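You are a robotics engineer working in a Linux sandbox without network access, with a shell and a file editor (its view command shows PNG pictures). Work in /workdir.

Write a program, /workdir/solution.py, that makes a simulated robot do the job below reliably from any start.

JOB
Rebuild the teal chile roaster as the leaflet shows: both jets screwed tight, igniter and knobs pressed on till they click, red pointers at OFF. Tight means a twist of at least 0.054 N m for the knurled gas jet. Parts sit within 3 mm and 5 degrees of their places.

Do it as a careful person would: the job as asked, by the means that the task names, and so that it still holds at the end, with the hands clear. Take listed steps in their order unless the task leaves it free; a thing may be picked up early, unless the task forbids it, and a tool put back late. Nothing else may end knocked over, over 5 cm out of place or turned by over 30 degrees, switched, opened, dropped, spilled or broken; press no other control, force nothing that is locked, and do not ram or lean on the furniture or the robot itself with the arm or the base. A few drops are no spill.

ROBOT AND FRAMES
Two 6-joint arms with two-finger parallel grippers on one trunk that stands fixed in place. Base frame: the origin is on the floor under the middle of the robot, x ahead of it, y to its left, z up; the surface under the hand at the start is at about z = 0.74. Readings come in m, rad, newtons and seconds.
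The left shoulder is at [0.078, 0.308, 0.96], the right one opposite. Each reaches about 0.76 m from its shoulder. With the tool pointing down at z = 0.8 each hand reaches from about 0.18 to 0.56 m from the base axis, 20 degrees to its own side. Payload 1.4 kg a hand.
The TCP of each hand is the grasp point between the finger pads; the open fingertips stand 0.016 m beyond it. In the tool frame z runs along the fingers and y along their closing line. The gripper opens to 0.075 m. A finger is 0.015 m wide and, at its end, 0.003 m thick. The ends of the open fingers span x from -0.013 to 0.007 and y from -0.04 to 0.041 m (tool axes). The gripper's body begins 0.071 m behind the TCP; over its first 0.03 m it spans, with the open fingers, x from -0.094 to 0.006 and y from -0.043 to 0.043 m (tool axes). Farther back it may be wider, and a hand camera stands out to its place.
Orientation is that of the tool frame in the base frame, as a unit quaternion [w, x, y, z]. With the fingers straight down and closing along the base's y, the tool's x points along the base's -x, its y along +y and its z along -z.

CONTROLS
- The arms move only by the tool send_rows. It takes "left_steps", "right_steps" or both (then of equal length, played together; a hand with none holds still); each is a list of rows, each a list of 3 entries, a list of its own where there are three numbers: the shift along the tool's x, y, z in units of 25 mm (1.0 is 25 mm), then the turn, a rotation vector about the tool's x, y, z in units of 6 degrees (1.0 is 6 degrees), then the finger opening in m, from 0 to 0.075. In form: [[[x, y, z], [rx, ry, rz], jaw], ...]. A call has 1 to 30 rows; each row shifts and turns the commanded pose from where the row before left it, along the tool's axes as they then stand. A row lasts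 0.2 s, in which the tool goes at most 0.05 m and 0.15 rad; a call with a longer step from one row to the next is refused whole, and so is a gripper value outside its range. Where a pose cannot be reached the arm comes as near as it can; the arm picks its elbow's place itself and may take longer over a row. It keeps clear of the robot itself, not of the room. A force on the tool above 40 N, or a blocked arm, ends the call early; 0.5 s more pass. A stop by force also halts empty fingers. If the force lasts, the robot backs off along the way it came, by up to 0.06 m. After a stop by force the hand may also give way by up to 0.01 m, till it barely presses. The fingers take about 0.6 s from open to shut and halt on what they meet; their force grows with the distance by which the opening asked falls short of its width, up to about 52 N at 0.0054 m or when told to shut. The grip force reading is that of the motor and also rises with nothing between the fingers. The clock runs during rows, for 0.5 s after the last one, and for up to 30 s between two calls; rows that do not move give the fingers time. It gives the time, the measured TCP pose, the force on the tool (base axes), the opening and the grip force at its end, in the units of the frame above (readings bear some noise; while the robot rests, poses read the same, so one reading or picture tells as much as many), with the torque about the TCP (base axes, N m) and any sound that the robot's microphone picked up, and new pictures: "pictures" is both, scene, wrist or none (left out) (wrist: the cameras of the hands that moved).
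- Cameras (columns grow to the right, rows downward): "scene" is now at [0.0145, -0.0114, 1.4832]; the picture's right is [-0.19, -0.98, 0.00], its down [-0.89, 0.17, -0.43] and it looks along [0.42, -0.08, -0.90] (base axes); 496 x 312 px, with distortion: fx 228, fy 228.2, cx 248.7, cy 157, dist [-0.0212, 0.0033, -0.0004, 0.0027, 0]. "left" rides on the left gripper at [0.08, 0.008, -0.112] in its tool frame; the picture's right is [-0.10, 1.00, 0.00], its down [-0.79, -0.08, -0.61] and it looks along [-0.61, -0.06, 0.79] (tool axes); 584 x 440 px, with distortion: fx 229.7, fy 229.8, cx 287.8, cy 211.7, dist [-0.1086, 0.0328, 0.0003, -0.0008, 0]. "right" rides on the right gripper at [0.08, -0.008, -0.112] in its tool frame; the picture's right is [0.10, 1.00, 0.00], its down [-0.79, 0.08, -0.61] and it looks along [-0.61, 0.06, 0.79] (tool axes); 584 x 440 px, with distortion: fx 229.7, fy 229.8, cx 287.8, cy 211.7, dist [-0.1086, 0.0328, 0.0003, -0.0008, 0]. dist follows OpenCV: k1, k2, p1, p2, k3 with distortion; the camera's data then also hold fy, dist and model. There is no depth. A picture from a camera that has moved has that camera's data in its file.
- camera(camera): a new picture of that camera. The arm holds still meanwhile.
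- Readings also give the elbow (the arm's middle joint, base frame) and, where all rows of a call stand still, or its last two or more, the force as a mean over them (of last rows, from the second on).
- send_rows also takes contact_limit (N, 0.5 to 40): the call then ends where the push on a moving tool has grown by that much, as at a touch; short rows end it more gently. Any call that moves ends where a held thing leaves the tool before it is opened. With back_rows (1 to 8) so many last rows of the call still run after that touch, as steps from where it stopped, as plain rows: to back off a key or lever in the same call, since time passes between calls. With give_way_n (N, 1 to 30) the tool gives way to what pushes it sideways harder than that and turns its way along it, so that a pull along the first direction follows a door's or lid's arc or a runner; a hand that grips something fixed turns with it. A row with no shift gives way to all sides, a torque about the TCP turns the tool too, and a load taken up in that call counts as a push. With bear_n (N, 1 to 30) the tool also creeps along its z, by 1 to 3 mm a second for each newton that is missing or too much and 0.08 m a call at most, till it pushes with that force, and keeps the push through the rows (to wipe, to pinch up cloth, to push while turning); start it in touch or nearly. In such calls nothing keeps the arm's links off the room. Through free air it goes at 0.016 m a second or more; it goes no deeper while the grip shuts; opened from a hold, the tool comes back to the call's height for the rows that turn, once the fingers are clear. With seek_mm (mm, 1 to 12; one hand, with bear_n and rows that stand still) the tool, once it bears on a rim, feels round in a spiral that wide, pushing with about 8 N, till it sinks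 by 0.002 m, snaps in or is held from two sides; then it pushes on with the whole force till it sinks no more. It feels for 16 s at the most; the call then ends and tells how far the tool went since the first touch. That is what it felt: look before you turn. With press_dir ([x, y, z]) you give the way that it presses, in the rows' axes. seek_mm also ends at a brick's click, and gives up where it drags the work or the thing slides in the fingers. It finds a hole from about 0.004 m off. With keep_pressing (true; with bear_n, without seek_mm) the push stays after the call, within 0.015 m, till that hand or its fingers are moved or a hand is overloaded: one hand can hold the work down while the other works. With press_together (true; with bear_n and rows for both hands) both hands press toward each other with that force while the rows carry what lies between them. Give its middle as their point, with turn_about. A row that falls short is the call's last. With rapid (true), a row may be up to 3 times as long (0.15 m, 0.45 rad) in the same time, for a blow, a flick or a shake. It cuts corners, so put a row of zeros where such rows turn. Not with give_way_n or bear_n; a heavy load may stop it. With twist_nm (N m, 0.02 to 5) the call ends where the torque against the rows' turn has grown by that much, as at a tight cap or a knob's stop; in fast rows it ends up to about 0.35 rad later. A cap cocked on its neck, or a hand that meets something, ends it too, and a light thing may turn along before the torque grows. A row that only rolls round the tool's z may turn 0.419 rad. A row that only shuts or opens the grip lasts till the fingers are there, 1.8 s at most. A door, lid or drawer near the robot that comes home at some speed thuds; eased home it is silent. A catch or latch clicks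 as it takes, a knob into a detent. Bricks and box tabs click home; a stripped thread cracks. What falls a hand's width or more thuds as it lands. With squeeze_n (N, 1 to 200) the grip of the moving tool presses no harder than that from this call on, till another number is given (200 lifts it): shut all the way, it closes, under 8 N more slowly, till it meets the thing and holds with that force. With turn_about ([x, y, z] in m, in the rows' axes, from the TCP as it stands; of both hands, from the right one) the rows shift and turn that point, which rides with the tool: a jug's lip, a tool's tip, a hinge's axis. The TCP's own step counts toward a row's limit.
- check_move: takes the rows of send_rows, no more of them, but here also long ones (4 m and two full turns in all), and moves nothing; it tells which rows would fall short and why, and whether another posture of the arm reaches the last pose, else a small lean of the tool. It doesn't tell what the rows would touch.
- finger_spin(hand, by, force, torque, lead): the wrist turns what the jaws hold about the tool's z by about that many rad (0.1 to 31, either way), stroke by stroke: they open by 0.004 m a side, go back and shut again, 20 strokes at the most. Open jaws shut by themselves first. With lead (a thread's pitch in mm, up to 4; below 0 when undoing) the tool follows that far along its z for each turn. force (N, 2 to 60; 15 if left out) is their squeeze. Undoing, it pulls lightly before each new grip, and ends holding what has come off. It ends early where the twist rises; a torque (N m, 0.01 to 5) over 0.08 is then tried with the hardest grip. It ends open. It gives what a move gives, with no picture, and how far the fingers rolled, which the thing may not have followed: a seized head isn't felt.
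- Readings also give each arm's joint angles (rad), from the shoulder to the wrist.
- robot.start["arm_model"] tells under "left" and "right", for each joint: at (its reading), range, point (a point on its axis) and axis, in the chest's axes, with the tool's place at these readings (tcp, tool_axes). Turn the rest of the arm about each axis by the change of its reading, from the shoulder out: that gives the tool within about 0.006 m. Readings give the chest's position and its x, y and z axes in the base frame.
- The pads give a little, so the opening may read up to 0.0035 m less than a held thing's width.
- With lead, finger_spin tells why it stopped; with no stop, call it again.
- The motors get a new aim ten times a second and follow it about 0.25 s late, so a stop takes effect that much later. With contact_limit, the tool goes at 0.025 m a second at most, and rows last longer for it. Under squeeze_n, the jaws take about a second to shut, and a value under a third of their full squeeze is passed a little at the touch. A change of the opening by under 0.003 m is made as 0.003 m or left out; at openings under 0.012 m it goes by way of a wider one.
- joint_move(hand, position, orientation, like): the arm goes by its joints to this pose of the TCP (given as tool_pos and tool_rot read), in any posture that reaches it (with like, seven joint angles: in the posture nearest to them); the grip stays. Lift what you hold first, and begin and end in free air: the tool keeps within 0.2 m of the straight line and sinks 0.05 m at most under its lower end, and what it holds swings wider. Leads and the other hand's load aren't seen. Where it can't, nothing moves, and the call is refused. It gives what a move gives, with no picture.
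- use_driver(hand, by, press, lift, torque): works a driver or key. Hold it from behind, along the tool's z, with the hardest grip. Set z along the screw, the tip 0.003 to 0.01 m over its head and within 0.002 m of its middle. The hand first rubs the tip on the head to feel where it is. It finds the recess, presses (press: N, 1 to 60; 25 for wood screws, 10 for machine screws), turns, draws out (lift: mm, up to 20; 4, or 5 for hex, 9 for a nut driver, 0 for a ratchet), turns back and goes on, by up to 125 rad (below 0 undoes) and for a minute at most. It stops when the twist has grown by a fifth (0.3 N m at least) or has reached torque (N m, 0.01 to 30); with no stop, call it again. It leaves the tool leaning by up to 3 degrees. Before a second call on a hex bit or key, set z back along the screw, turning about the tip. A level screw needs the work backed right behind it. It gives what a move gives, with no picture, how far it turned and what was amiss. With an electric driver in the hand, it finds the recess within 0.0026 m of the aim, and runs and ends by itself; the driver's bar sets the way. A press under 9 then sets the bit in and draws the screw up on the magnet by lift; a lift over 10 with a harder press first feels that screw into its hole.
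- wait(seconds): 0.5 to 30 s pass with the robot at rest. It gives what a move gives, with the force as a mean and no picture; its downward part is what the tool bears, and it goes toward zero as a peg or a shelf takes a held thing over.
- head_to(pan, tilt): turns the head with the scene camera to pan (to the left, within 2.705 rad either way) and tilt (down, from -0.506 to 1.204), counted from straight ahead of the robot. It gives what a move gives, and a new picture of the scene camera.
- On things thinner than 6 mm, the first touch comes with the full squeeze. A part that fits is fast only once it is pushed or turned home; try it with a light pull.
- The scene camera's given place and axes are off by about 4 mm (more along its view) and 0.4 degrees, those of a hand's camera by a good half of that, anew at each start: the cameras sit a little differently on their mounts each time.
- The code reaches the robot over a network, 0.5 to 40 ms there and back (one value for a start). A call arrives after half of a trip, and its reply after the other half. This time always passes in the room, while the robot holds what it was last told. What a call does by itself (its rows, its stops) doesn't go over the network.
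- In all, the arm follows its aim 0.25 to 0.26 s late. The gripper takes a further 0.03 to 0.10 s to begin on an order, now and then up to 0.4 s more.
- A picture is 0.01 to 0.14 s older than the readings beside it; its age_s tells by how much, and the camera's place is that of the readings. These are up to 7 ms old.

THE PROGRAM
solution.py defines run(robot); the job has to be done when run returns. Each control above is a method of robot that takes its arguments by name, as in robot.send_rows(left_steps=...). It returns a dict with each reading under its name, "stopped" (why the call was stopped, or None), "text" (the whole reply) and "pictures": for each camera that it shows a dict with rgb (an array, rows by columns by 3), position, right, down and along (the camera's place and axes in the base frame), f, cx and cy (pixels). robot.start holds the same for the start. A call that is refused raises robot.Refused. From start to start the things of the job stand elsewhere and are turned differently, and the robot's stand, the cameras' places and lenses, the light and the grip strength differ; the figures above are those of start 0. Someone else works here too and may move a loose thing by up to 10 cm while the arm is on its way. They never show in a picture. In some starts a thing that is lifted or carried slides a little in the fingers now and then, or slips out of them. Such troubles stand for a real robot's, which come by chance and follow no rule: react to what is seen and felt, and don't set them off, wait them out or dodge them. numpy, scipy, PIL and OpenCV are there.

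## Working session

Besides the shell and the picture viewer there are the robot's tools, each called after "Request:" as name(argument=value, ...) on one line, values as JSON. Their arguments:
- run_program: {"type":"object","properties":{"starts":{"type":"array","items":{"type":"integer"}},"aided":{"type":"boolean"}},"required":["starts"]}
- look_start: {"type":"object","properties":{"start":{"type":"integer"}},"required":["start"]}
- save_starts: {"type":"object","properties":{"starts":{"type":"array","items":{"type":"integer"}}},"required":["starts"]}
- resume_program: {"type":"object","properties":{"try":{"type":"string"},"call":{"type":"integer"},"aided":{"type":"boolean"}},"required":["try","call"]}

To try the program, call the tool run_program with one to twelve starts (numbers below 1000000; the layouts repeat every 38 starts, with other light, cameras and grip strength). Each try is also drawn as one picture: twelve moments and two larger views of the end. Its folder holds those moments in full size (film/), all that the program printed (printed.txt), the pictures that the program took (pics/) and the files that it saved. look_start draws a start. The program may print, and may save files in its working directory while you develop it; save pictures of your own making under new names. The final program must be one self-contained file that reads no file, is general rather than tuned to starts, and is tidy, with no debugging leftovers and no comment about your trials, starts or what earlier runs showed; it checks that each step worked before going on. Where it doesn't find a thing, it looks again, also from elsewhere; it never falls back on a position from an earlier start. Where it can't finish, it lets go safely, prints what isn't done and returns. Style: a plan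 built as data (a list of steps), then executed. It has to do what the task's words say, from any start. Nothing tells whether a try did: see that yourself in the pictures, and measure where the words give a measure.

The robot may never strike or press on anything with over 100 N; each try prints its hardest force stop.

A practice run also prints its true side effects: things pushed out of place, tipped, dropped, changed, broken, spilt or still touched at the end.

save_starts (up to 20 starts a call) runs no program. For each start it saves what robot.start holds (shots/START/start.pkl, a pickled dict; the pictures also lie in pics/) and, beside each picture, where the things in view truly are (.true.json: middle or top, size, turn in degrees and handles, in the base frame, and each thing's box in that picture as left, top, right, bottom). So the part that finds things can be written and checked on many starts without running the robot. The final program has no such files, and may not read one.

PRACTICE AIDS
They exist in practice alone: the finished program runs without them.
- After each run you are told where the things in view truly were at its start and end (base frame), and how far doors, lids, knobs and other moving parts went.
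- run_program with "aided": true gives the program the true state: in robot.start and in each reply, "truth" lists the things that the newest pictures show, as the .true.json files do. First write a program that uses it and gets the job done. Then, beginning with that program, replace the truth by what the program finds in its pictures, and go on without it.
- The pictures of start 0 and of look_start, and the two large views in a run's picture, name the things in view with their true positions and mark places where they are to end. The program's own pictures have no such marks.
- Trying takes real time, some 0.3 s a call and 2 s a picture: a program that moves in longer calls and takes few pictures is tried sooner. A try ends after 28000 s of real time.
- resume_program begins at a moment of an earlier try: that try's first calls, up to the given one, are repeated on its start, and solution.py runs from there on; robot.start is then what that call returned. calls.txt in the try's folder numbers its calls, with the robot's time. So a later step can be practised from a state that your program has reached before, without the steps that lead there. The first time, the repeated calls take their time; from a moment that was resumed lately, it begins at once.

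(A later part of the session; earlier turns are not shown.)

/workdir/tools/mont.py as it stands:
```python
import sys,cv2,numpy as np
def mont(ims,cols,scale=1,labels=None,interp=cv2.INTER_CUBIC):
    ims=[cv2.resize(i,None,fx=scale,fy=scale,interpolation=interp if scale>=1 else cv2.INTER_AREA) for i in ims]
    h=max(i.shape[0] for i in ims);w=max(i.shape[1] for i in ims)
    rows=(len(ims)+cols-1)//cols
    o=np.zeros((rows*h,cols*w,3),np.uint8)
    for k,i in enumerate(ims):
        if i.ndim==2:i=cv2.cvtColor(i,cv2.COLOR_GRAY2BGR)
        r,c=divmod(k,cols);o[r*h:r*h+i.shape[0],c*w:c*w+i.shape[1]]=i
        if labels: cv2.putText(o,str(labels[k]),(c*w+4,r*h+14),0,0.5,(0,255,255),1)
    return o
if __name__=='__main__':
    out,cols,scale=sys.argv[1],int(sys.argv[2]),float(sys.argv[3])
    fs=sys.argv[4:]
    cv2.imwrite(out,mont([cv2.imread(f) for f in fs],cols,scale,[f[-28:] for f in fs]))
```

View /workdir/v/a.png

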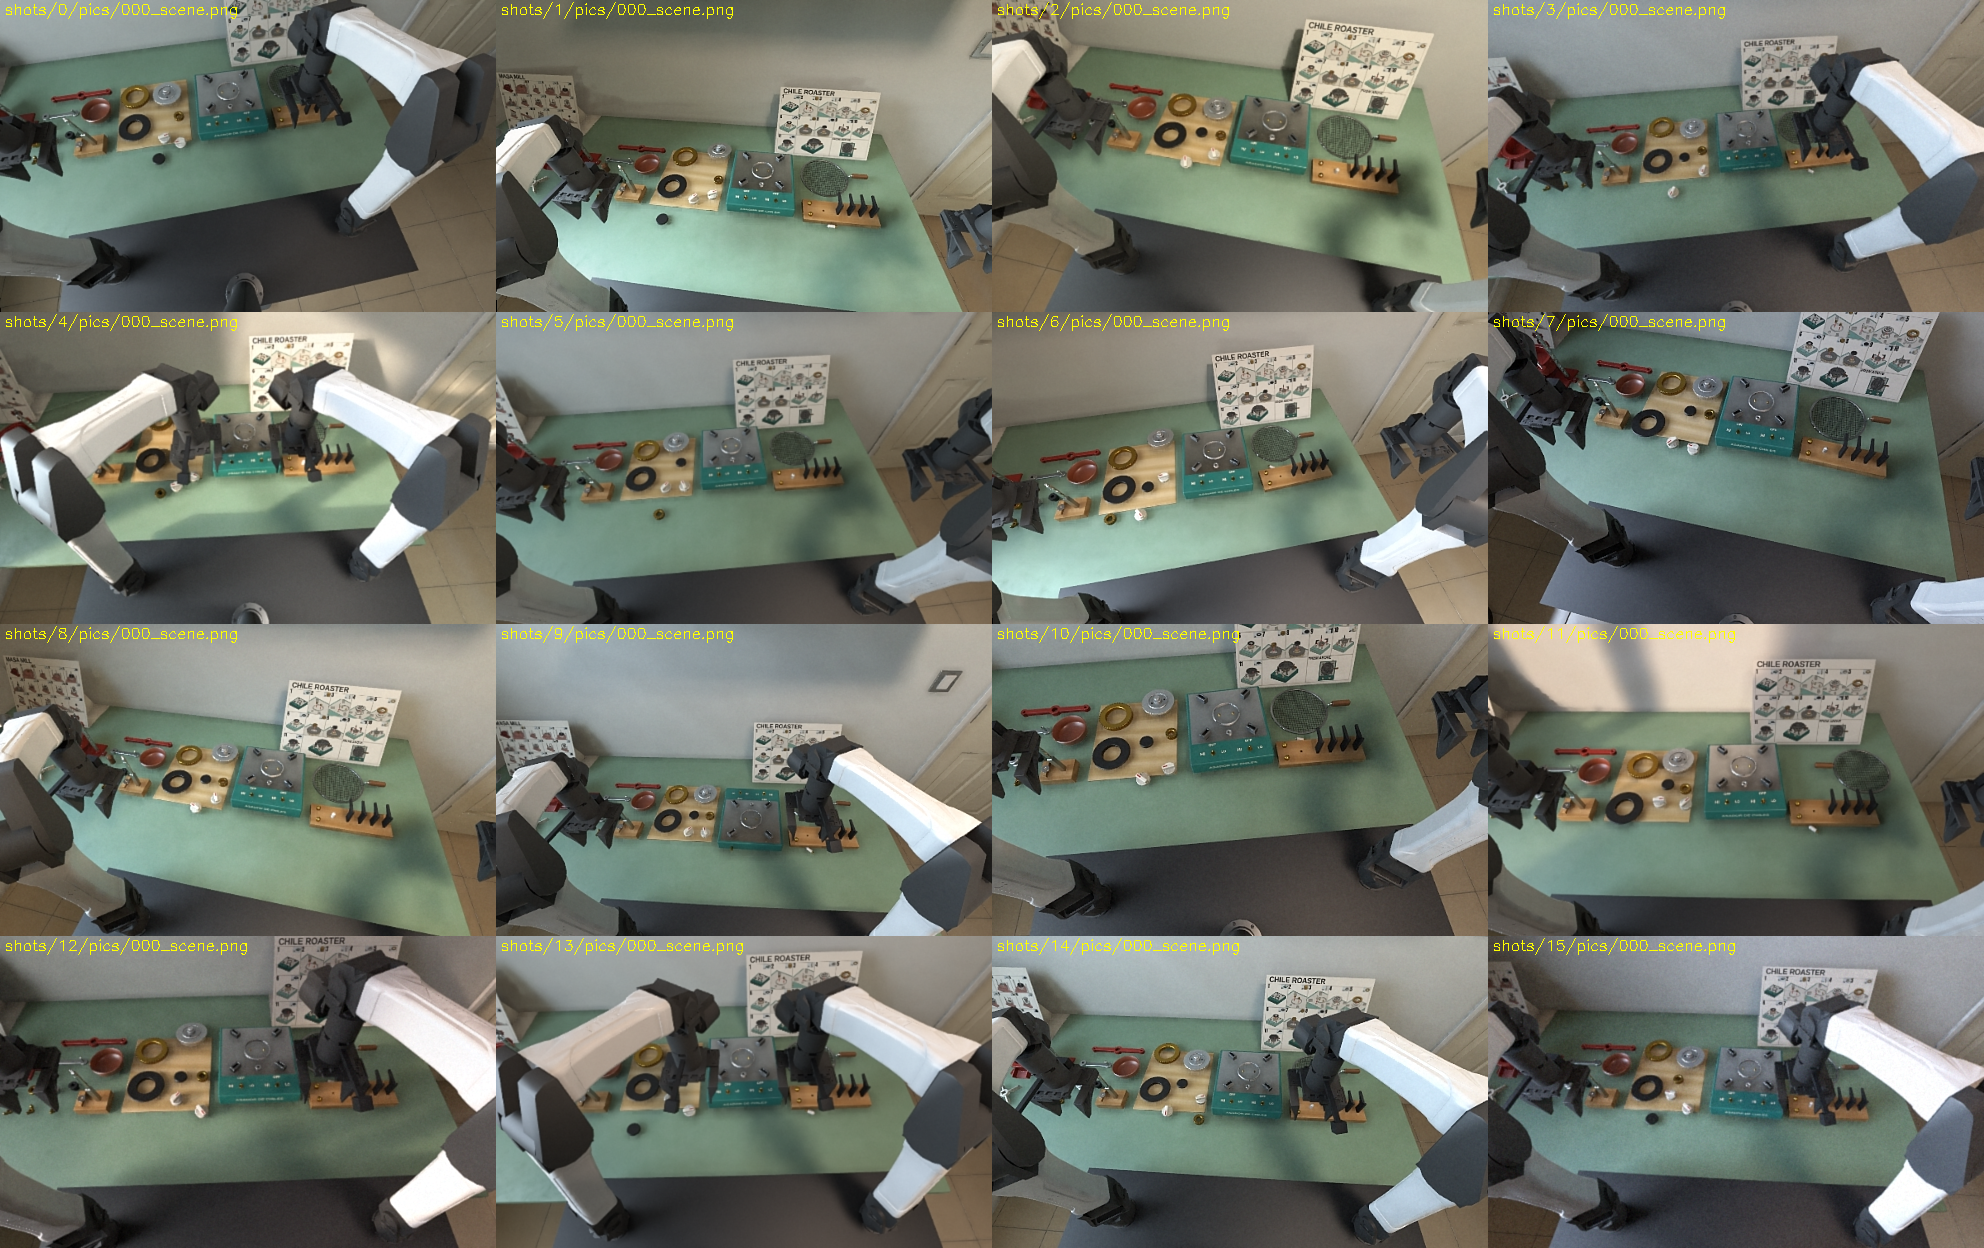

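```bash
cd /workdir; python3 - <<'E'
import json,glob,collections
D=collections.defaultdict(list)
for i in range(38):
    th={}
    for c in ['scene','right','left']:
        d=json.load(open(f'/workdir/shots/{i}/pics/000_{c}.true.json'))
        for t in d['things']:
            th[(t['name'],tuple(t['centre']))]=t
    for (n,c),t in th.items(): D[n].append((i,t))
for n,l in D.items():
    print(n,len(l))
    by=collections.defaultdict(list)
    for i,t in l: by[i].append(t)
    s=''
    for i,ts in by.items():
        if n=='pan support': ts=[ts[0],ts[-1]] if all(t['tilt']==0 for t in ts) else ts
        s+=f" [{i}] "+' '.join(f"{t['centre'][0]*1000:.0f},{t['centre'][1]*1000:.0f},{t['centre'][2]*1000:.0f} y{t['yaw']:.0f}"+(f" T{t['tilt']}" if t['tilt'] else '')+';' for t in ts)
    print(s)
E
python3 tools/mont.py v/a.png 4 1 $(for i in $(seq 16 37); do echo shots/$i/pics/000_scene.png; done)
```

```text
chile roaster 38
 [0] 590,-53,779 y-91; [1] 610,1,779 y-90; [2] 573,0,779 y-90; [3] 566,-110,779 y-90; [4] 560,-14,779 y-89; [5] 624,-4,779 y-89; [6] 558,-6,779 y-92; [7] 611,60,779 y-89; [8] 623,50,779 y-90; [9] 512,-2,779 y89; [10] 557,-11,779 y-87; [11] 568,-13,779 y-88; [12] 573,-50,779 y-90; [13] 563,-4,779 y-88; [14] 547,0,779 y-91; [15] 545,-15,779 y-92; [16] 555,3,779 y-88; [17] 573,50,779 y-90; [18] 573,-100,779 y-90; [19] 610,56,779 y-87; [20] 623,60,779 y-90; [21] 566,-68,779 y-90; [22] 589,-53,779 y-88; [23] 610,-107,779 y88; [24] 554,-101,779 y-87; [25] 539,94,779 y-88; [26] 623,103,779 y-88; [27] 541,47,779 y-96; [28] 543,-5,779 y-92; [29] 570,-2,779 y-89; [30] 569,-1,779 y-91; [31] 573,0,779 y-90; [32] 573,50,779 y-90; [33] 515,13,779 y91; [34] 594,-52,779 y-88; [35] 608,-57,779 y-90; [36] 550,1,779 y-90; [37] 573,0,779 y-90;
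burner body 38
 [0] 678,186,767 y2; [1] 763,207,767 y-91 T7; [2] 647,221,767 y-90; [3] 647,121,767 y-90; [4] 647,221,767 y-90; [5] 723,238,767 y-92; [6] 720,212,767 y164 T6; [7] 697,271,767 y-90; [8] 731,264,767 y-109; [9] 647,221,767 y-90; [10] 685,221,767 y107; [11] 647,221,767 y-90; [12] 714,180,767 y-4 T7; [13] 654,219,767 y-89; [14] 647,221,767 y-90; [15] 647,221,767 y-90; [16] 702,218,767 y-177; [17] 714,255,767 y-100 T7; [18] 656,112,767 y-19; [19] 697,271,767 y-90; [20] 709,268,767 y-90; [21] 647,171,767 y-90; [22] 734,174,767 y-98; [23] 699,112,767 y-90; [24] 647,121,767 y-90; [25] 707,326,767 y176; [26] 697,321,767 y-90; [27] 647,271,767 y-90; [28] 719,224,767 y166 T6; [29] 647,221,767 y-90; [30] 647,221,767 y-90; [31] 647,221,767 y-90; [32] 657,265,767 y25; [33] 647,221,767 y-90; [34] 697,171,767 y-90; [35] 766,170,767 y-144 T7; [36] 660,214,767 y-89; [37] 681,211,767 y71;
large flame ring 38
 [0] 697,317,753 y-90; [1] 718,360,753 y-88; [2] 647,367,753 y-90; [3] 679,264,753 y-98; [4] 709,357,753 y6; [5] 697,367,753 y-90; [6] 647,367,753 y-90; [7] 697,417,753 y-90; [8] 697,417,753 y-90; [9] 647,367,753 y-90; [10] 647,367,753 y-90; [11] 630,349,753 y-91; [12] 647,317,753 y-90; [13] 651,365,753 y-89; [14] 689,362,753 y-92; [15] 686,365,753 y8; [16] 647,367,753 y-90; [17] 696,403,753 y-89; [18] 719,258,752 y-95 T5; [19] 713,413,753 y-159; [20] 755,410,753 y-104; [21] 647,317,753 y-90; [22] 697,317,753 y-90; [23] 699,258,753 y-90; [24] 647,267,753 y-90; [25] 680,459,753 y2; [26] 697,467,753 y-90; [27] 647,417,753 y-90; [28] 647,367,753 y-90; [29] 647,367,753 y-90; [30] 647,367,753 y-90; [31] 647,367,753 y-90; [32] 700,423,753 y-176; [33] 698,366,753 y-14; [34] 697,317,753 y-90; [35] 697,317,753 y-90; [36] 657,360,753 y-89; [37] 647,367,753 y-90;
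large flame cover 38
 [0] 548,315,752 y-90; [1] 548,365,752 y-90; [2] 498,365,752 y-90; [3] 498,265,752 y-90; [4] 498,365,752 y-90; [5] 548,365,752 y-90; [6] 498,365,752 y-90; [7] 499,435,752 y-180; [8] 548,415,752 y-90; [9] 498,365,752 y-90; [10] 498,365,752 y-90; [11] 454,371,752 y-87; [12] 498,315,752 y-90; [13] 503,360,752 y-89; [14] 498,365,752 y-90; [15] 498,365,752 y-90; [16] 498,365,752 y-90; [17] 498,415,752 y-90; [18] 470,260,752 y169; [19] 548,415,752 y-90; [20] 559,411,752 y-90; [21] 498,315,752 y-90; [22] 464,328,752 y109; [23] 550,256,752 y-90; [24] 498,265,752 y-90; [25] 401,472,751 y-169 T8; [26] 548,465,752 y-90; [27] 498,415,752 y-90; [28] 498,365,752 y-90; [29] 498,365,752 y-90; [30] 498,365,752 y-90; [31] 498,365,752 y-90; [32] 498,415,752 y-90; [33] 538,367,752 y-100; [34] 548,315,752 y-90; [35] 548,315,752 y-90; [36] 508,356,752 y-89; [37] 498,365,752 y-90;
small flame ring 37
 [0] 569,148,753 y-84; [1] 600,181,753 y127; [2] 530,183,753 y-90; [3] 530,83,753 y-90; [4] 356,309,747 y1; [5] 389,274,747 y-140; [6] 385,387,747 y158; [7] 580,233,753 y-90; [8] 580,233,753 y-90; [9] 530,183,753 y-90; [10] 556,175,753 y86; [11] 530,183,753 y-90; [12] 530,133,753 y-90; [13] 536,231,753 y98; [14] 380,174,747 y-59; [15] 543,254,753 y-71; [16] 550,236,753 y-95; [17] 510,231,753 y-42; [18] 530,83,753 y-90; [19] 580,233,753 y-90; [20] 592,230,753 y-90; [21] 530,133,753 y-90; [22] 433,203,747 y-166; [23] 582,74,753 y-90; [24] 342,259,747 y-54; [25] 536,327,753 y45; [26] 580,283,753 y-90; [28] 536,265,753 y78; [29] 530,183,753 y-90; [30] 530,183,753 y-90; [31] 378,204,747 y166; [32] 391,395,750 y-7 T10; [33] 530,183,753 y-90; [34] 571,136,753 y178; [35] 598,128,753 y-108; [36] 355,309,747 y-175; [37] 360,324,747 y103;
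small flame cover 38
 [0] 402,229,747 y67; [1] 401,355,747 y-110; [2] 530,255,753 y-90; [3] 504,156,753 y130; [4] 520,246,753 y-2; [5] 615,211,753 y-176; [6] 489,259,753 y175; [7] 580,305,753 y-90; [8] 580,305,753 y-90; [9] 530,255,753 y-90; [10] 530,255,753 y-90; [11] 546,245,753 y-173; [12] 530,205,753 y-90; [13] 341,360,747 y-17; [14] 530,263,753 y-27; [15] 373,318,747 y-172; [16] 363,289,747 y145; [17] 530,305,753 y-90; [18] 526,144,753 y-2; [19] 580,305,753 y-90; [20] 529,303,753 y47; [21] 351,311,747 y163; [22] 587,257,753 y-60; [23] 556,136,753 y163; [24] 530,155,753 y-90; [25] 519,496,753 y148; [26] 580,355,753 y-90; [27] 530,305,753 y-90; [28] 377,357,747 y35; [29] 343,345,747 y90; [30] 530,255,753 y-90; [31] 530,255,753 y-90; [32] 515,288,753 y-142; [33] 530,255,753 y-90; [34] 580,205,753 y-90; [35] 392,236,747 y-14; [36] 542,246,753 y-89; [37] 530,255,753 y-90;
pan support 151
 [0] 514,-335,784 y-180; 514,-455,784 y-180; [1] 514,-285,784 y-180; 514,-405,784 y-180; [2] 470,-274,784 y-179; 472,-394,784 y-179; [3] 468,-391,784 y-179; 470,-511,784 y-179; [4] 464,-285,784 y-180; 464,-405,784 y-180; [5] 514,-285,784 y-180; 514,-405,784 y-180; [6] 466,-289,784 y-176; 473,-409,784 y-176; [7] 522,-222,784 y177; 516,-342,784 y177; [8] 514,-235,784 y-180; 514,-355,784 y-180; [9] 464,-285,784 y180; 464,-405,784 y180; [10] 464,-285,784 y-180; 464,-405,784 y-180; [11] 464,-285,784 y-180; 464,-405,784 y-180; [12] 464,-335,784 y-180; 464,-455,784 y-180; [13] 466,-292,784 y-180; 467,-412,784 y-180; [14] 464,-285,784 y-180; 464,-405,784 y-180; [15] 464,-285,784 y-180; 464,-405,784 y-180; [16] 466,-275,784 y-178; 470,-395,784 y-178; [17] 464,-235,784 y-180; 464,-355,784 y-180; [18] 464,-374,784 y-180; 464,-494,784 y-180; [19] 521,-225,784 y-179; 523,-345,784 y-179; [20] 514,-235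,784 y-180; 514,-355,784 y-180; [21] 464,-335,784 y-180; 464,-455,784 y-180; [22] 514,-335,784 y-180; 514,-455,784 y-180; [23] 517,-438,784 y-177; 520,-517,784 y-177; [24] 468,-380,784 y178; 464,-500,784 y178; [25] 464,-185,784 y-180; 464,-305,784 y-180; [26] 514,-185,784 y-180; 514,-305,784 y-180; [27] 464,-235,784 y-180; 464,-355,784 y-180; [28] 464,-285,784 y178; 460,-405,784 y178; [29] 464,-285,784 y-180; 464,-405,784 y-180; [30] 464,-285,784 y-180; 464,-405,784 y-180; [31] 469,-289,784 y177; 463,-409,784 y177; [32] 464,-235,784 y-180; 464,-355,784 y-180; [33] 466,-295,784 y-177; 473,-415,784 y-177; [34] 514,-335,784 y-180; 514,-455,784 y180; [35] 514,-335,784 y-180; 514,-455,784 y-180; [36] 464,-285,784 y-180; 464,-405,784 y-180; [37] 466,-281,784 y180; 465,-401,784 y180;
roasting screen 38
 [0] 670,-362,758 y-88; [1] 672,-300,758 y-90; [2] 622,-300,758 y-90; [3] 622,-400,758 y-90; [4] 624,-306,758 y-91; [5] 668,-310,758 y-90; [6] 622,-300,758 y-90; [7] 672,-250,758 y-90; [8] 672,-250,758 y-90; [9] 620,-322,758 y-94; [10] 622,-300,758 y-90; [11] 626,-401,758 y89; [12] 623,-334,758 y-90; [13] 622,-300,758 y-90; [14] 622,-316,758 y-89; [15] 621,-306,758 y-88; [16] 622,-300,758 y-90; [17] 624,-265,758 y-86; [18] 622,-400,758 y-90; [19] 672,-250,758 y-90; [20] 672,-250,758 y-90; [21] 616,-355,758 y-90; [22] 672,-350,758 y-90; [23] 672,-400,758 y-90; [24] 623,-398,758 y-91; [25] 617,-200,758 y-90; [26] 669,-201,758 y-89; [27] 622,-250,758 y-90; [28] 619,-306,758 y-91; [29] 622,-300,758 y-90; [30] 623,-300,758 y-90; [31] 622,-300,758 y-90; [32] 622,-250,758 y-90; [33] 622,-300,758 y-90; [34] 672,-350,758 y-90; [35] 661,-363,758 y-90; [36] 622,-300,758 y-90; [37] 624,-288,758 y-90;
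knurled gas jet 74
 [0] 472,-235,770 y-90; 518,-235,770 y-90; [1] 472,-185,770 y-90; 518,-185,770 y-90; [2] 427,-175,770 y-89; 473,-174,770 y-89; [3] 424,-291,770 y-89; 470,-291,770 y-89; [4] 422,-185,770 y-90; 468,-185,770 y-90; [5] 472,-185,770 y-90; 518,-185,770 y-90; [6] 418,-192,770 y-86; 463,-189,770 y-86; [7] 484,-120,770 y-93; 530,-123,770 y-93; [8] 472,-135,770 y-90; 518,-135,770 y-90; [9] 422,-185,770 y-90; 468,-185,770 y-90; [10] 422,-185,770 y-90; 468,-185,770 y-90; [11] 422,-185,770 y-90; 468,-185,770 y-90; [12] 422,-235,770 y-90; 468,-235,770 y-90; [13] 423,-192,770 y-90; 469,-192,770 y-90; [14] 422,-185,770 y-90; 468,-185,770 y-90; [15] 422,-185,770 y-90; 468,-185,770 y-90; [16] 421,-176,770 y-88; 467,-175,770 y-88; [17] 422,-135,770 y-90; 468,-135,770 y-90; [18] 422,-274,770 y-90; 468,-274,770 y-90; [19] 477,-126,770 y-89; 523,-125,770 y-89; [20] 472,-135,770 y-90; 518,-135,770 y-90; [21] 422,-235,770 y-90; [22] 472,-235,770 y-90; 518,-235,770 y-90; [23] 469,-299,770 y-87; 515,-297,770 y-87; [24] 429,-279,770 y-92; 475,-280,770 y-92; [25] 422,-85,770 y-90; 468,-85,770 y-90; [26] 472,-85,770 y-90; 518,-85,770 y-90; [27] 422,-135,770 y-90; 468,-135,770 y-90; [28] 426,-183,770 y-92; 472,-185,770 y-92; [29] 422,-185,770 y-90; 468,-185,770 y-90; [30] 422,-185,770 y-90; 468,-185,770 y-90; [31] 432,-187,770 y-93; 478,-189,770 y-93; [32] 422,-135,770 y-90; 468,-135,770 y-90; [33] 419,-198,770 y-87; 465,-195,770 y-87; [34] 472,-235,770 y-90; 518,-235,770 y-90; [35] 472,-235,770 y-90; [36] 422,-185,770 y-90; 468,-185,770 y-90; [37] 424,-181,770 y-90; 470,-181,770 y-90;
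spark igniter 33
 [0] 495,-285,769 y-90; [1] 443,-264,746 y89 T90; [2] 450,-225,769 y-89; [3] 392,-345,746 y-126 T90; [4] 445,-235,769 y-90; [5] 495,-235,769 y-90; [7] 505,-171,769 y-93; [8] 495,-185,769 y-90; [9] 389,-239,746 y137 T90; [10] 500,-247,746 y75 T90; [11] 389,-229,746 y139 T90; [12] 497,-293,746 y75 T90; [13] 392,-227,746 y-115 T90; [14] 445,-235,769 y-90; [15] 445,-235,769 y-90; [16] 446,-226,769 y-88; [17] 390,-222,746 y-113 T90; [18] 389,-318,746 y-141 T90; [19] 501,-175,769 y-89; [20] 440,-174,746 y-99 T90; [22] 495,-285,769 y-90; [23] 435,-371,746 y143 T90; [24] 400,-307,746 y-110 T90; [25] 390,-124,746 y-92 T90; [26] 441,-159,746 y-105 T90; [27] 504,-165,746 y-133 T90; [28] 447,-234,769 y-92; [29] 497,-229,746 y-88 T90; [30] 445,-235,769 y-90; [31] 398,-252,746 y-104 T90; [32] 497,-199,746 y-96 T90; [33] 500,-230,746 y133 T90; [37] 447,-231,769 y-90;
gas knob 76
 [0] 450,147,758 y2 T14; 479,203,760 y-170; [1] 524,190,760 y-151; 495,259,760 y-125; [2] 445,187,760 y-65; 397,273,758 y-73 T12; [3] 431,78,760 y70; 353,195,754 y69; [4] 415,187,760 y160; 381,250,754 y9; [5] 495,187,760 y-65; 495,259,760 y-125; [6] 521,198,760 y7; 382,281,754 y124; [7] 432,249,754 y-8; 440,324,756 y50 T8; [8] 495,237,760 y-65; 445,302,757 y-25 T12; [9] 445,187,760 y-65; 445,259,760 y-125; [10] 425,178,760 y12; 396,258,757 y-39 T12; [11] 469,174,760 y-133; 477,260,760 y-178; [12] 400,128,758 y127 T15; 445,209,760 y-125; [13] 403,180,757 y-167 T11; 452,253,760 y-124; [14] 462,177,760 y-161; 402,294,758 y91 T16; [15] 416,196,760 y139; 471,267,760 y-11; [16] 492,178,760 y-86; 445,259,760 y-125; [17] 382,245,754 y-53; 339,350,754 y-158; [18] 445,87,760 y-65; 379,141,754 y-61; [19] 477,231,760 y60; 466,314,760 y-25; [20] 507,233,760 y-65; 410,396,754 y-2; [21] 398,136,758 y79 T13; 395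,203,757 y-110 T11; [22] 478,140,760 y-28; 599,188,760 y9; [23] 468,106,760 y-135; 389,183,754 y137; [24] 485,78,760 y-69; 445,159,760 y-125; [25] 414,292,760 y117; 445,359,760 y-125; [26] 448,285,758 y67 T13; 404,391,754 y-112; [27] 445,237,760 y-65; 445,309,760 y-125; [28] 494,180,760 y-156; 417,256,760 y-79; [29] 445,187,760 y-65; 483,254,760 y62; [30] 445,187,760 y-65; 347,296,754 y75; [31] 445,187,760 y-65; 445,259,760 y-125; [32] 390,254,754 y118; 353,321,754 y-77; [33] 445,187,760 y-65; 435,271,760 y-92; [34] 445,177,757 y-74 T11; 424,254,754 y22; [35] 495,137,760 y-65; 523,216,760 y-34; [36] 473,183,760 y-30; 382,218,754 y-29; [37] 386,177,754 y165; 445,259,760 y-125;
mill spindle 6
 [6] 445,498,838 y-90; [21] 445,448,838 y-90; [23] 495,398,838 y-90; [34] 495,448,838 y-90; [35] 495,448,838 y-90; [36] 445,498,838 y-90;
crank washer 2
 [21] 445,498,778 y-90; [35] 495,498,778 y-90;
parts stand 1
 [27] 445,-245,751 y-90;
```

View /workdir/v/a.png

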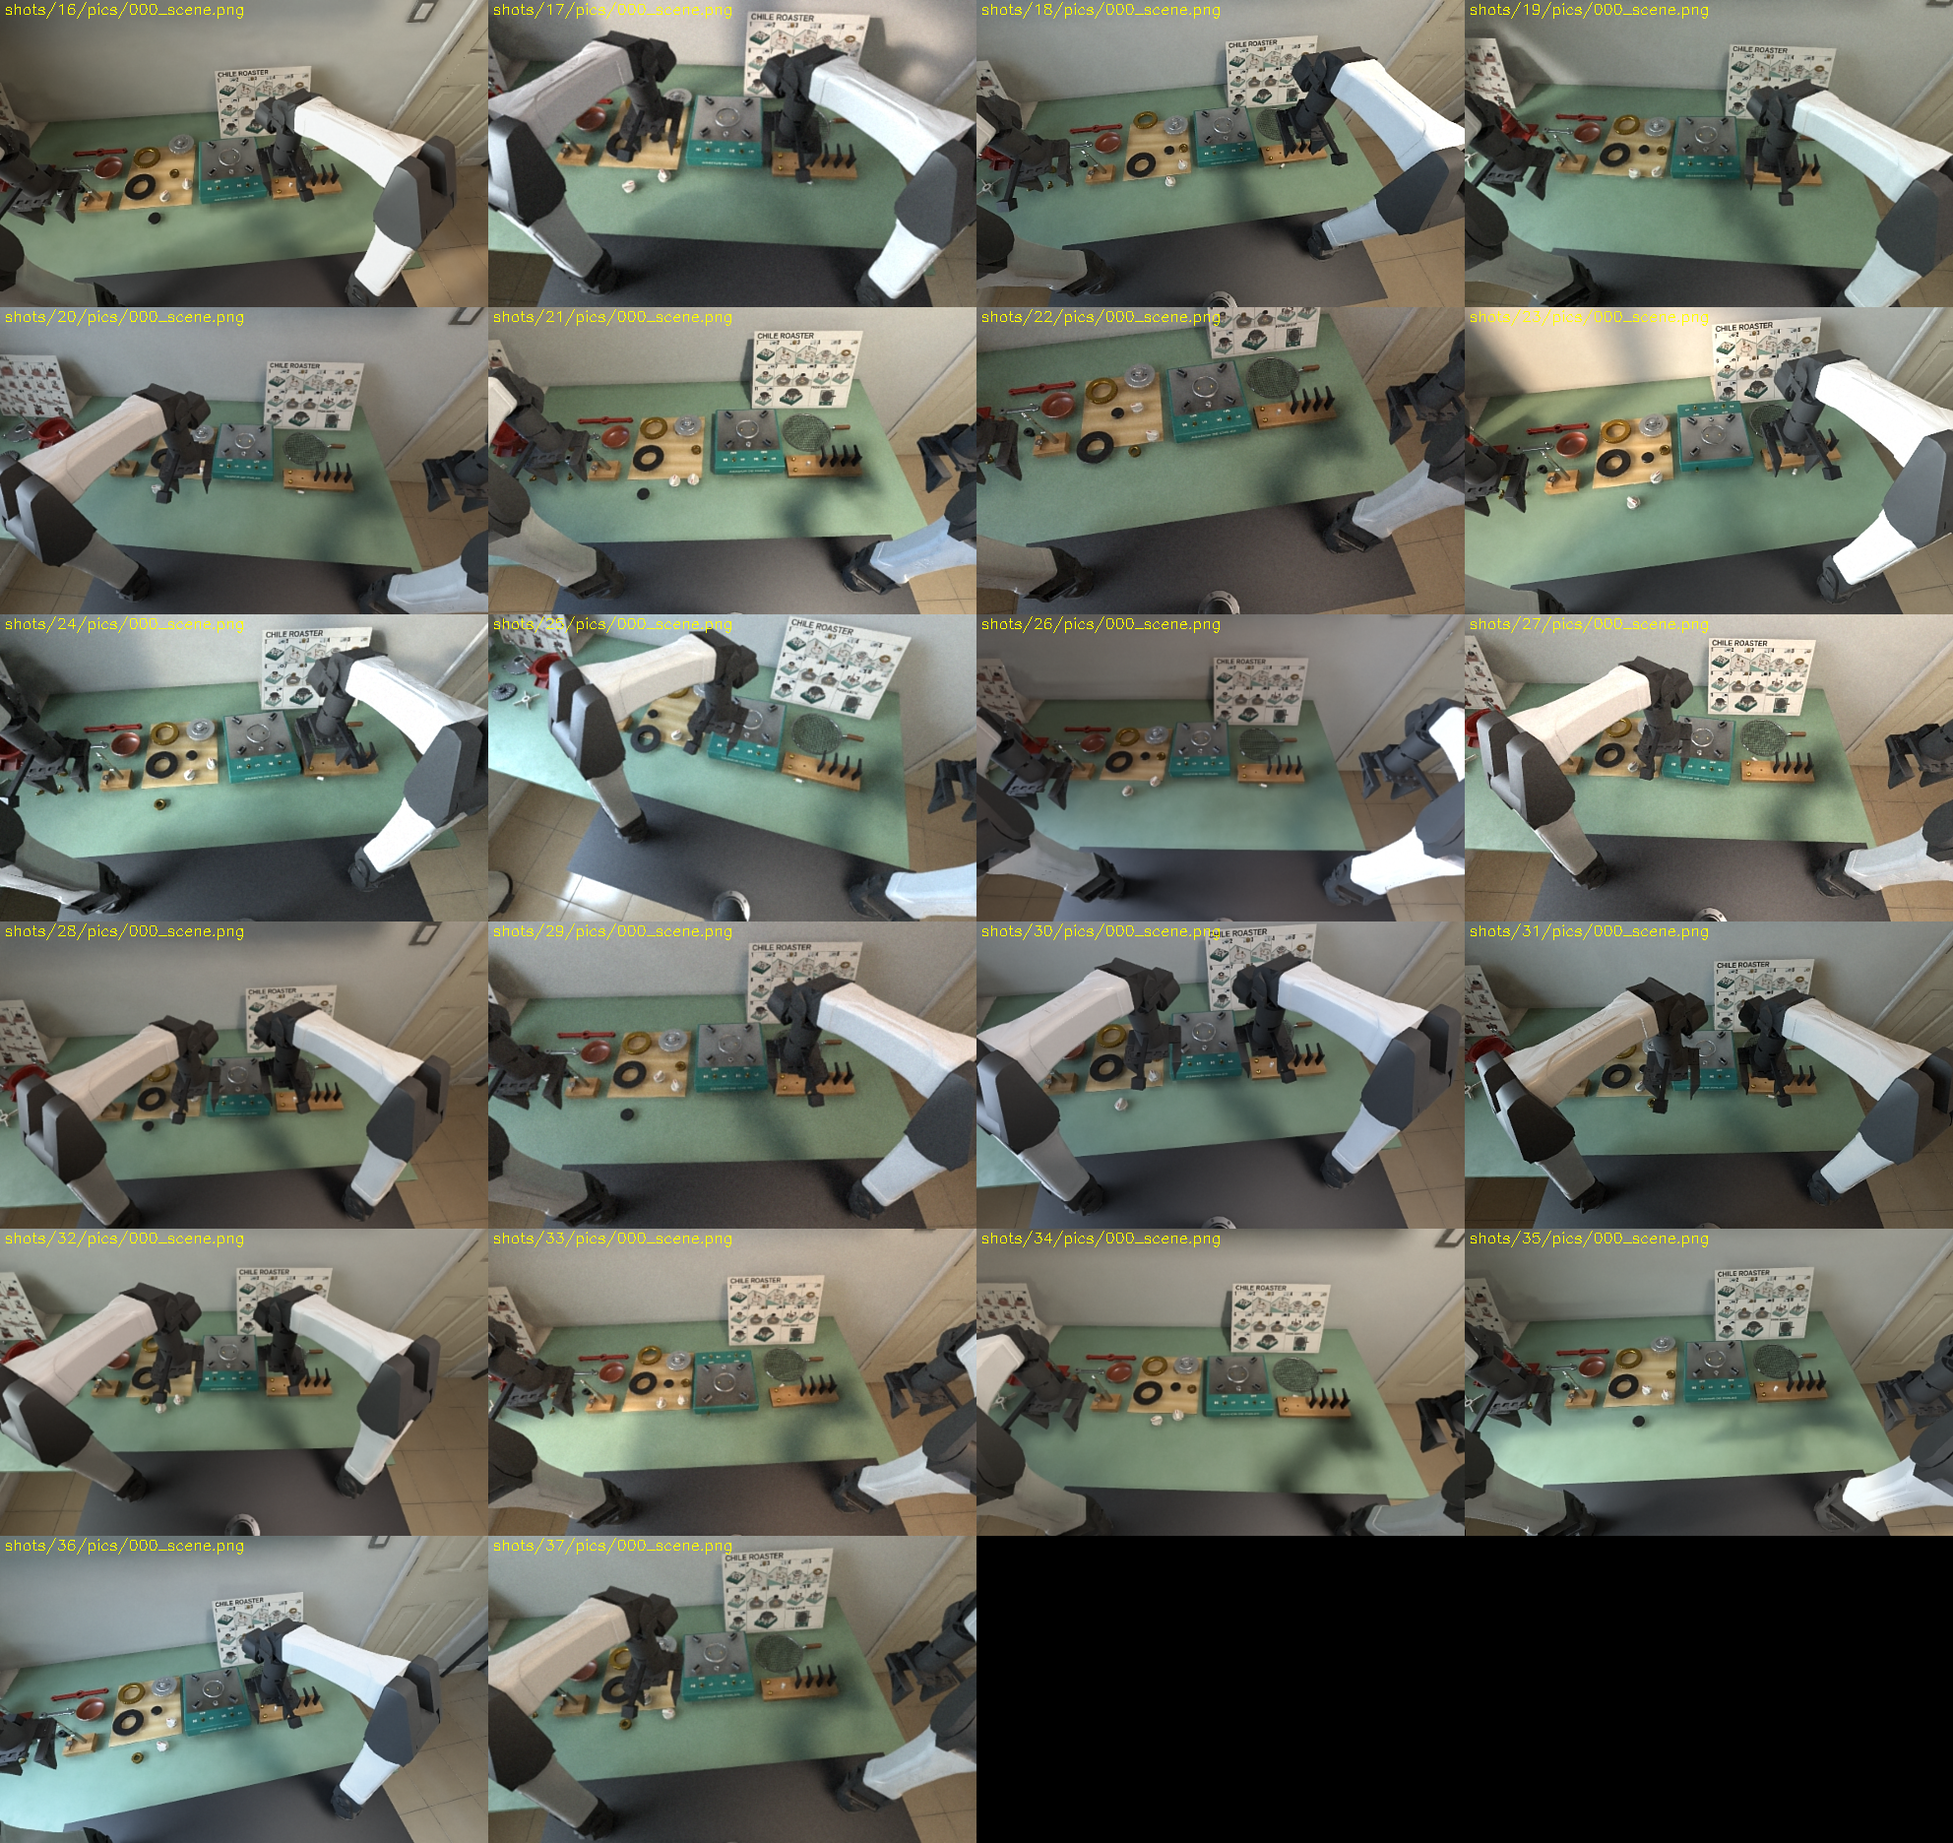

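```bash
cd /workdir; cat > solution.py <<'E'
import numpy as np, os, sys, pickle
from scipy.spatial.transform import Rotation as Rot
def R_of(q): return Rot.from_quat([q[1],q[2],q[3],q[0]]).as_matrix()
def quat(R):
    q=Rot.from_matrix(R).as_quat(); return [q[3],q[0],q[1],q[2]]
DOWN=np.diag([-1.,1,-1])
def ori(yaw=0,pitch=0,az=None):
    az=yaw if az is None else az
    a=np.radians(az)
    return Rot.from_rotvec(np.radians(pitch)*np.array([np.sin(a),-np.cos(a),0])).as_matrix()@Rot.from_euler('z',yaw,degrees=True).as_matrix()@DOWN
def run(robot):
    print(os.getcwd(), os.listdir('.'), os.path.exists('/workdir/tools/mont.py'), os.cpu_count())
    print([m for m in dir(robot) if not m.startswith('_')])
    st={'r':robot.start}
    cmd={h:[np.array(robot.start[h+'_tool_pos']),R_of(robot.start[h+'_tool_rot'])] for h in('left','right')}
    def go(h,p,R,jaw=0.075,pic='wrist'):
        p0,R0=cmd[h]; p=np.array(p,float)
        rv=Rot.from_matrix(R0.T@R).as_rotvec()
        n=int(max(1,np.ceil(np.linalg.norm(p-p0)/0.03),np.ceil(np.linalg.norm(rv)/0.12)))
        rows=[];Rc=R0
        for i in range(n):
            rows.append([list(Rc.T@(p-p0)/n/0.025),list(np.degrees(rv/n)/6),jaw]); Rc=Rc@Rot.from_rotvec(rv/n).as_matrix()
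        rows+=[[[0,0,0],[0,0,0],jaw]]*2
        c=robot.check_move(**{h+'_steps':rows}); print('CHECK',c['text'])
        r=robot.send_rows(**{h+'_steps':rows},pictures=pic)
        cmd[h]=[p,R]
        print('GO',h,p,'got',r[h+'_tool_pos'],np.degrees(Rot.from_matrix(R.T@R_of(r[h+'_tool_rot'])).as_rotvec()).round(2),r['stopped'])
        return r
    r=go('right',[0.45,-0.30,1.0],ori(0,20)); print(r['text']); print(r.get('truth'))
    r=go('right',[0.66,-0.30,1.0],ori(0,60),pic='both')
    r=go('right',[0.72,-0.25,0.98],ori(0,85))
    r=go('right',[0.72,-0.35,0.98],ori(0,85))
    r=go('right',[0.72,-0.35,1.05],ori(0,95))
    r=go('right',[0.72,-0.25,1.05],ori(0,95),pic='both')
    r=go('right',[0.5,-0.25,0.95],ori(0,20))
    r=go('right',[0.52,-0.25,0.86],ori(0,10))
    r=go('right',[0.52,-0.15,0.90],ori(0,10))
    r=go('right',[0.55,0.0,0.88],ori(0,20))
    r=go('right',[0.62,0.0,0.88],ori(0,30))
    r=go('right',[0.5,0.0,0.86],ori(0,10),pic='both')
    r=go('right',[0.4,-0.2,0.95],ori(0,0))
    r=go('left',[0.5,0.25,0.86],ori(0,0))
    r=go('left',[0.6,0.25,0.86],ori(0,20))
    r=go('left',[0.68,0.25,0.86],ori(0,30),pic='both')
E
```

```text
(no output)
```

Request:
run_program(starts=[2], aided=true)

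```text
start 2: the program ran to its end; ended at 30 s after 32 calls; force stops 0; side effects: none; picture: runs/004_start2/film.png
truly, at the start (base frame, m): chile roaster middle [0.573, 0.0, 0.779], turned -90.0 degrees; burner body middle [0.647, 0.221, 0.767], turned -90.0 degrees; large flame ring middle [0.647, 0.367, 0.753], turned -90.0 degrees; large flame cover middle [0.498, 0.365, 0.752], turned -90.0 degrees; small flame ring middle [0.53, 0.183, 0.753], turned -90.0 degrees; small flame cover middle [0.53, 0.255, 0.753], turned -90.0 degrees; pan support middle [0.47, -0.274, 0.784], turned -179.0 degrees; pan support middle [0.471, -0.314, 0.784], turned -179.0 degrees; pan support middle [0.472, -0.354, 0.784], turned -179.0 degrees; pan support middle [0.472, -0.394, 0.784], turned -179.0 degrees; roasting screen middle [0.622, -0.3, 0.758], turned -90.0 degrees; knurled gas jet middle [0.427, -0.175, 0.77], turned -89.0 degrees; knurled gas jet middle [0.473, -0.174, 0.77], turned -89.0 degrees; spark igniter middle [0.45, -0.225, 0.769], turned -89.0 degrees; gas knob middle [0.445, 0.187, 0.76], turned -65.0 degrees; gas knob middle [0.397, 0.273, 0.758], turned -73.0 degrees
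truly, at the end (base frame, m): chile roaster middle [0.573, 0.0, 0.779], turned -90.0 degrees; burner body middle [0.647, 0.221, 0.767], turned -90.0 degrees; large flame ring middle [0.647, 0.367, 0.753], turned -90.0 degrees; large flame cover middle [0.498, 0.365, 0.752], turned -90.0 degrees; small flame ring middle [0.53, 0.183, 0.753], turned -90.0 degrees; small flame cover middle [0.53, 0.255, 0.753], turned -90.0 degrees; pan support middle [0.47, -0.274, 0.784], turned -179.0 degrees; pan support middle [0.471, -0.314, 0.784], turned -179.0 degrees; pan support middle [0.472, -0.354, 0.784], turned -179.0 degrees; pan support middle [0.472, -0.394, 0.784], turned -179.0 degrees; roasting screen middle [0.622, -0.3, 0.758], turned -90.0 degrees; knurled gas jet middle [0.427, -0.175, 0.77], turned -89.0 degrees; knurled gas jet middle [0.473, -0.174, 0.77], turned -89.0 degrees; spark igniter middle [0.45, -0.225, 0.769], turned -89.0 degrees; gas knob middle [0.445, 0.187, 0.76], turned -65.0 degrees; gas knob middle [0.397, 0.273, 0.758], turned -73.0 degrees
.0017] [-0.1  -0.26  0.06] None
CHECK every row is in reach
GO right [ 0.72 -0.25  0.98] got [0.7203, -0.2493, 0.9836] [ 0.07 -0.22  0.25] None
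CHECK every row is in reach
GO right [ 0.72 -0.35  0.98] got [0.7194, -0.3507, 0.9817] [ 0.46 -0.06  0.51] None
CHECK every row is in reach
GO right [ 0.72 -0.35  1.05] got [0.7206, -0.3494, 1.0416] [0.   1.03 0.  ] None
CHECK every row is in reach
GO right [ 0.72 -0.25  1.05] got [0.72, -0.2491, 1.0504] [-0.3   0.06  0.5 ] None
CHECK every row is in reach
GO right [ 0.5  -0.25  0.95] got [0.5003, -0.2502, 0.9522] [ 0.23 -0.04 -0.04] None
CHECK every row is in reach
GO right [ 0.52 -0.25  0.86] got [0.5179, -0.2481, 0.8617] [ 0.11 -0.21 -0.01] None
CHECK every row is in reach
GO right [ 0.52 -0.15  0.9 ] got [0.5195, -0.151, 0.9025] [-0.36  0.13 -0.2 ] None
CHECK right hand would fall short: row 4, 5, 6 (row 4: the arm can't take that pose from this posture; short by 0.024 m and 0.017 rad; no clear posture reaches the last pose from here; it does with the tool turned by [0.175, -0.192, 0.07] rad about the base axes)
GO right [0.55 0.   0.88] got [0.536, -0.0742, 0.8968] [-0.85  4.02 -0.2 ] None
CHECK right hand would fall short: row 1, 2, 3 (row 1: the arm can't take that pose from this posture; short by 0.02 m and 0.052 rad; no clear posture reaches the last pose from here; it does with the tool turned by [0.175, -0.192, 0.07] rad about the base axes)
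GO right [0.62 0.   0.88] got [0.5321, -0.0775, 0.8793] [ 0.5  16.11 -0.37] None
CHECK every row is in reach
GO right [0.5  0.   0.86] got [0.4131, -0.079, 0.89] [ 0.67 15.39 -0.29] None
CHECK right hand would fall short: row 6, 7, 8, 9 (row 6: joint 4 at its end (1 is at the shoulder); short by 0.01 m and 0.017 rad; no clear posture reaches the last pose from here; it does with the tool turned by [0.175, -0.192, -0.052] rad about the base axes)
GO right [ 0.4  -0.2   0.95] got [0.3695, -0.2001, 0.9643] [ 0.   10.33  0.34] None
CHECK every row is in reach
GO left [0.5  0.25 0.86] got [0.4994, 0.2498, 0.8598] [ 0.11 -0.46  0.  ] None
CHECK every row is in reach
GO left [0.6  0.25 0.86] got [0.599, 0.2492, 0.8615] [ 0.09 -0.04 -0.13] None
CHECK left hand would fall short: row 2, 3 (row 2: the arm can't take that pose from this posture; short by 0.017 m and 0.035 rad; no clear posture reaches the last pose from here; it does with the tool turned by [0.0, -0.262, 0.0] rad about the base axes)
GO left [0.68 0.25 0.86] got [0.6364, 0.2495, 0.8484] [ 0.08  5.76 -0.14] None
```

```bash
cd /workdir; ls runs/004_start2 runs/004_start2/*/; head -c 4000 runs/004_start2/printed.txt; cat runs/004_start2/calls.txt | head
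```

```text
runs/004_start2:
calls.txt
film
film.png
pics
printed.txt
solution.py

runs/004_start2/film/:
00_0s.png
01_5s.png
02_5s.png
03_10s.png
04_12s.png
05_19s.png
06_19s.png
07_23s.png
08_29s.png
09_30s.png
10_30s.png
11_30s.png

runs/004_start2/pics/:
000_left.json
000_left.png
000_right.json
000_right.png
000_scene.json
000_scene.png
002_right.json
002_right.png
004_right.json
004_right.png
004_scene.json
004_scene.png
006_right.json
006_right.png
008_right.json
008_right.png
010_right.json
010_right.png
013_right.json
013_right.png
013_scene.json
013_scene.png
015_right.json
015_right.png
017_right.json
017_right.png
019_right.json
019_right.png
022_right.json
022_right.png
024_right.json
024_right.png
026_right.json
026_right.png
026_scene.json
026_scene.png
028_right.json
028_right.png
030_left.json
030_left.png
032_left.json
032_left.png
035_left.json
035_left.png
035_scene.json
035_scene.png
/workdir/runs/004_start2 ['.link', 'solution.py', 'printed.txt', 'pics'] True 2
['Refused', 'start']
CHECK every row is in reach
GO right [ 0.45 -0.3   1.  ] got [0.4474, -0.2994, 0.9997] [-0.15  0.08 -0.21] None
time_s: 2.8
left_tool_pos: [0.2729, 0.4511, 0.9841]
left_tool_rot: [0.002, -0.002, 1.0, 0.004]
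left_wrist_force: [-0.2, 0.7, 0.3]
left_mean force: [-0.22, -0.34, 0.03]
left_torque: [0.01, 0.02, 0.01]
left_width: 0.075
left_grip_force: 0.0
left_joint angles: [-0.529, 0.091, 0.0, 1.714, 1.33, 1.578, -0.525]
left_elbow: [0.0979, 0.3221, 1.223]
right_tool_pos: [0.4474, -0.2994, 0.9997]
right_tool_rot: [0.173, -0.002, 0.985, 0.001]
right_wrist_force: [0.6, 0.0, 0.8]
right_mean force: [0.16, -0.35, -0.16]
right_torque: [0.02, 0.06, 0.02]
right_width: 0.075
right_grip_force: 0.0
right_joint angles: [0.0, 0.293, 0.0, 1.408, 1.093, 1.567, -0.003]
right_elbow: [0.1561, -0.3001, 1.2132]
right joints allow a turn about the tool's z of: [2.094, -2.094]
chest position: [-0.0001, 0.0001, 0.9599]
chest axes: [[1.0, 0.0, 0.0], [0.0, 1.0, 0.0], [0.0, 0.0, 1.0]]
head pan, tilt: [0.19, 1.03]
[{'name': 'chile roaster', 'centre': [0.573, 0.0, 0.779], 'size': [0.25, 0.296, 0.077], 'yaw': -90.0, 'tilt': 0, 'foot_top_z': [0.74, 0.817]}, {'name': 'burner body', 'centre': [0.647, 0.221, 0.767], 'size': [0.112, 0.112, 0.043], 'yaw': -90.0, 'tilt': 0, 'foot_top_z': [0.746, 0.789]}, {'name': 'large flame ring', 'centre': [0.647, 0.367, 0.753], 'size': [0.112, 0.112, 0.014], 'yaw': -90.0, 'tilt': 0, 'foot_top_z': [0.746, 0.76]}, {'name': 'large flame cover', 'centre': [0.498, 0.365, 0.752], 'size': [0.12, 0.12, 0.012], 'yaw': -90.0, 'tilt': 0, 'foot_top_z': [0.746, 0.758]}, {'name': 'small flame ring', 'centre': [0.53, 0.183, 0.753], 'size': [0.038, 0.036, 0.014], 'yaw': -90.0, 'tilt': 0, 'foot_top_z': [0.746, 0.76]}, {'name': 'small flame cover', 'centre': [0.53, 0.255, 0.753], 'size': [0.044, 0.044, 0.014], 'yaw': -90.0, 'tilt': 0, 'foot_top_z': [0.746, 0.76]}, {'name': 'pan support', 'centre': [0.47, -0.274, 0.784], 'size': [0.062, 0.008, 0.077], 'yaw': -179.0, 'tilt': 0, 'foot_top_z': [0.746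, 0.823]}, {'name': 'pan support', 'centre': [0.471, -0.314, 0.784], 'size': [0.062, 0.008, 0.077], 'yaw': -179.0, 'tilt': 0, 'foot_top_z': [0.746, 0.823]}, {'name': 'pan support', 'centre': [0.472, -0.354, 0.784], 'size': [0.062, 0.008, 0.077], 'yaw': -179.0, 'tilt': 0, 'foot_top_z': [0.746, 0.823]}, {'name': 'pan support', 'centre': [0.472, -0.394, 0.784], 'size': [0.062, 0.008, 0.077], 'yaw': -179.0, 'tilt': 0, 'foot_top_z': [0.746, 0.823]}, {'name': 'roasting screen', 'centre': [0.622, -0.3, 0.758], 'size': [0.272, 0.2, 0.036], 'yaw': -90.0, 'tilt': 0, 'foot_top_z': [0.74, 0.776], 'handles': [[0.622, -0.399, 0.766]]}, {'name': 'knurled gas jet', 'centre': [0.427, -0.175, 0.77], 'size': [0.015, 0.015, 0.016], 'yaw': -89.0, 'tilt': 0, 'foot_top_z': [0.762, 0.777]}, {'name': 'knurled gas jet', 'centre': [0.473, -0.174, 0.77], 'size': [0.015, 0.015, 0.016], 'yaw': -89.0, 'tilt': 0, 'foot_top_z': [0.762, 0.777]}, {'name': 'spark igniter', 'centre': [0.45, -0.225, 0.769], 'size': [0.012, 0.012, 0.032], 'yaw': -89.0, 'tilt': 0, 'foot_top_z': [0.753, 0.785]}, {'name': 'gas knob', 'centre': [0.445, 0.187, 0.76], 'size': [0.04, 0.038, 0.028], 'yaw': -65.0, 'tilt': 0, 'foot_top_z': [0.746, 0.774]}, {'name': 'gas knob', 'centre': [0.397, 0.273, 0.758], 'size': [0.04, 0.038, 0.028], 'yaw': -73.0, 'tilt': 12, 'foot_top_z': [0.739, 0.776]}]
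CHECK every row is in reach
GO right [ 0.66 -0.3   1.  ] got [0.6595, -0.2989, 1.0017] [-0.1  -0.26  0.06] None
CHECK every row is in reach
GO right [ 0.72 -0.25  0.98] got [0.7203, -0.2493, 0.9836] [ 0.07 -0.22  0.25] None
CHECK every row is in reach
GO right [ 0.72 -0.35  0.98] got [0.7194, -0.3507, 0.9817] [ 0.46 -0.06  0.51] None
CHECK every row is in reach
GO right [ 0.72 -0.35  1.05] got [0.7206, -0.3494, 1.0416] [0.   1.03 0.  ] None
CHECK every row is in reach
GO right [ 0.72 -0.25  1.05] got [0.72, -0.2491, 1.0504] [-0.3   1 0.0 s check_move
2 2.8 s send_rows
3 2.8 s check_move
4 5.3 s send_rows
5 5.3 s check_move
6 7.0 s send_rows
7 7.0 s check_move
8 8.8 s send_rows
9 8.8 s check_move
10 10.3 s send_rows
```

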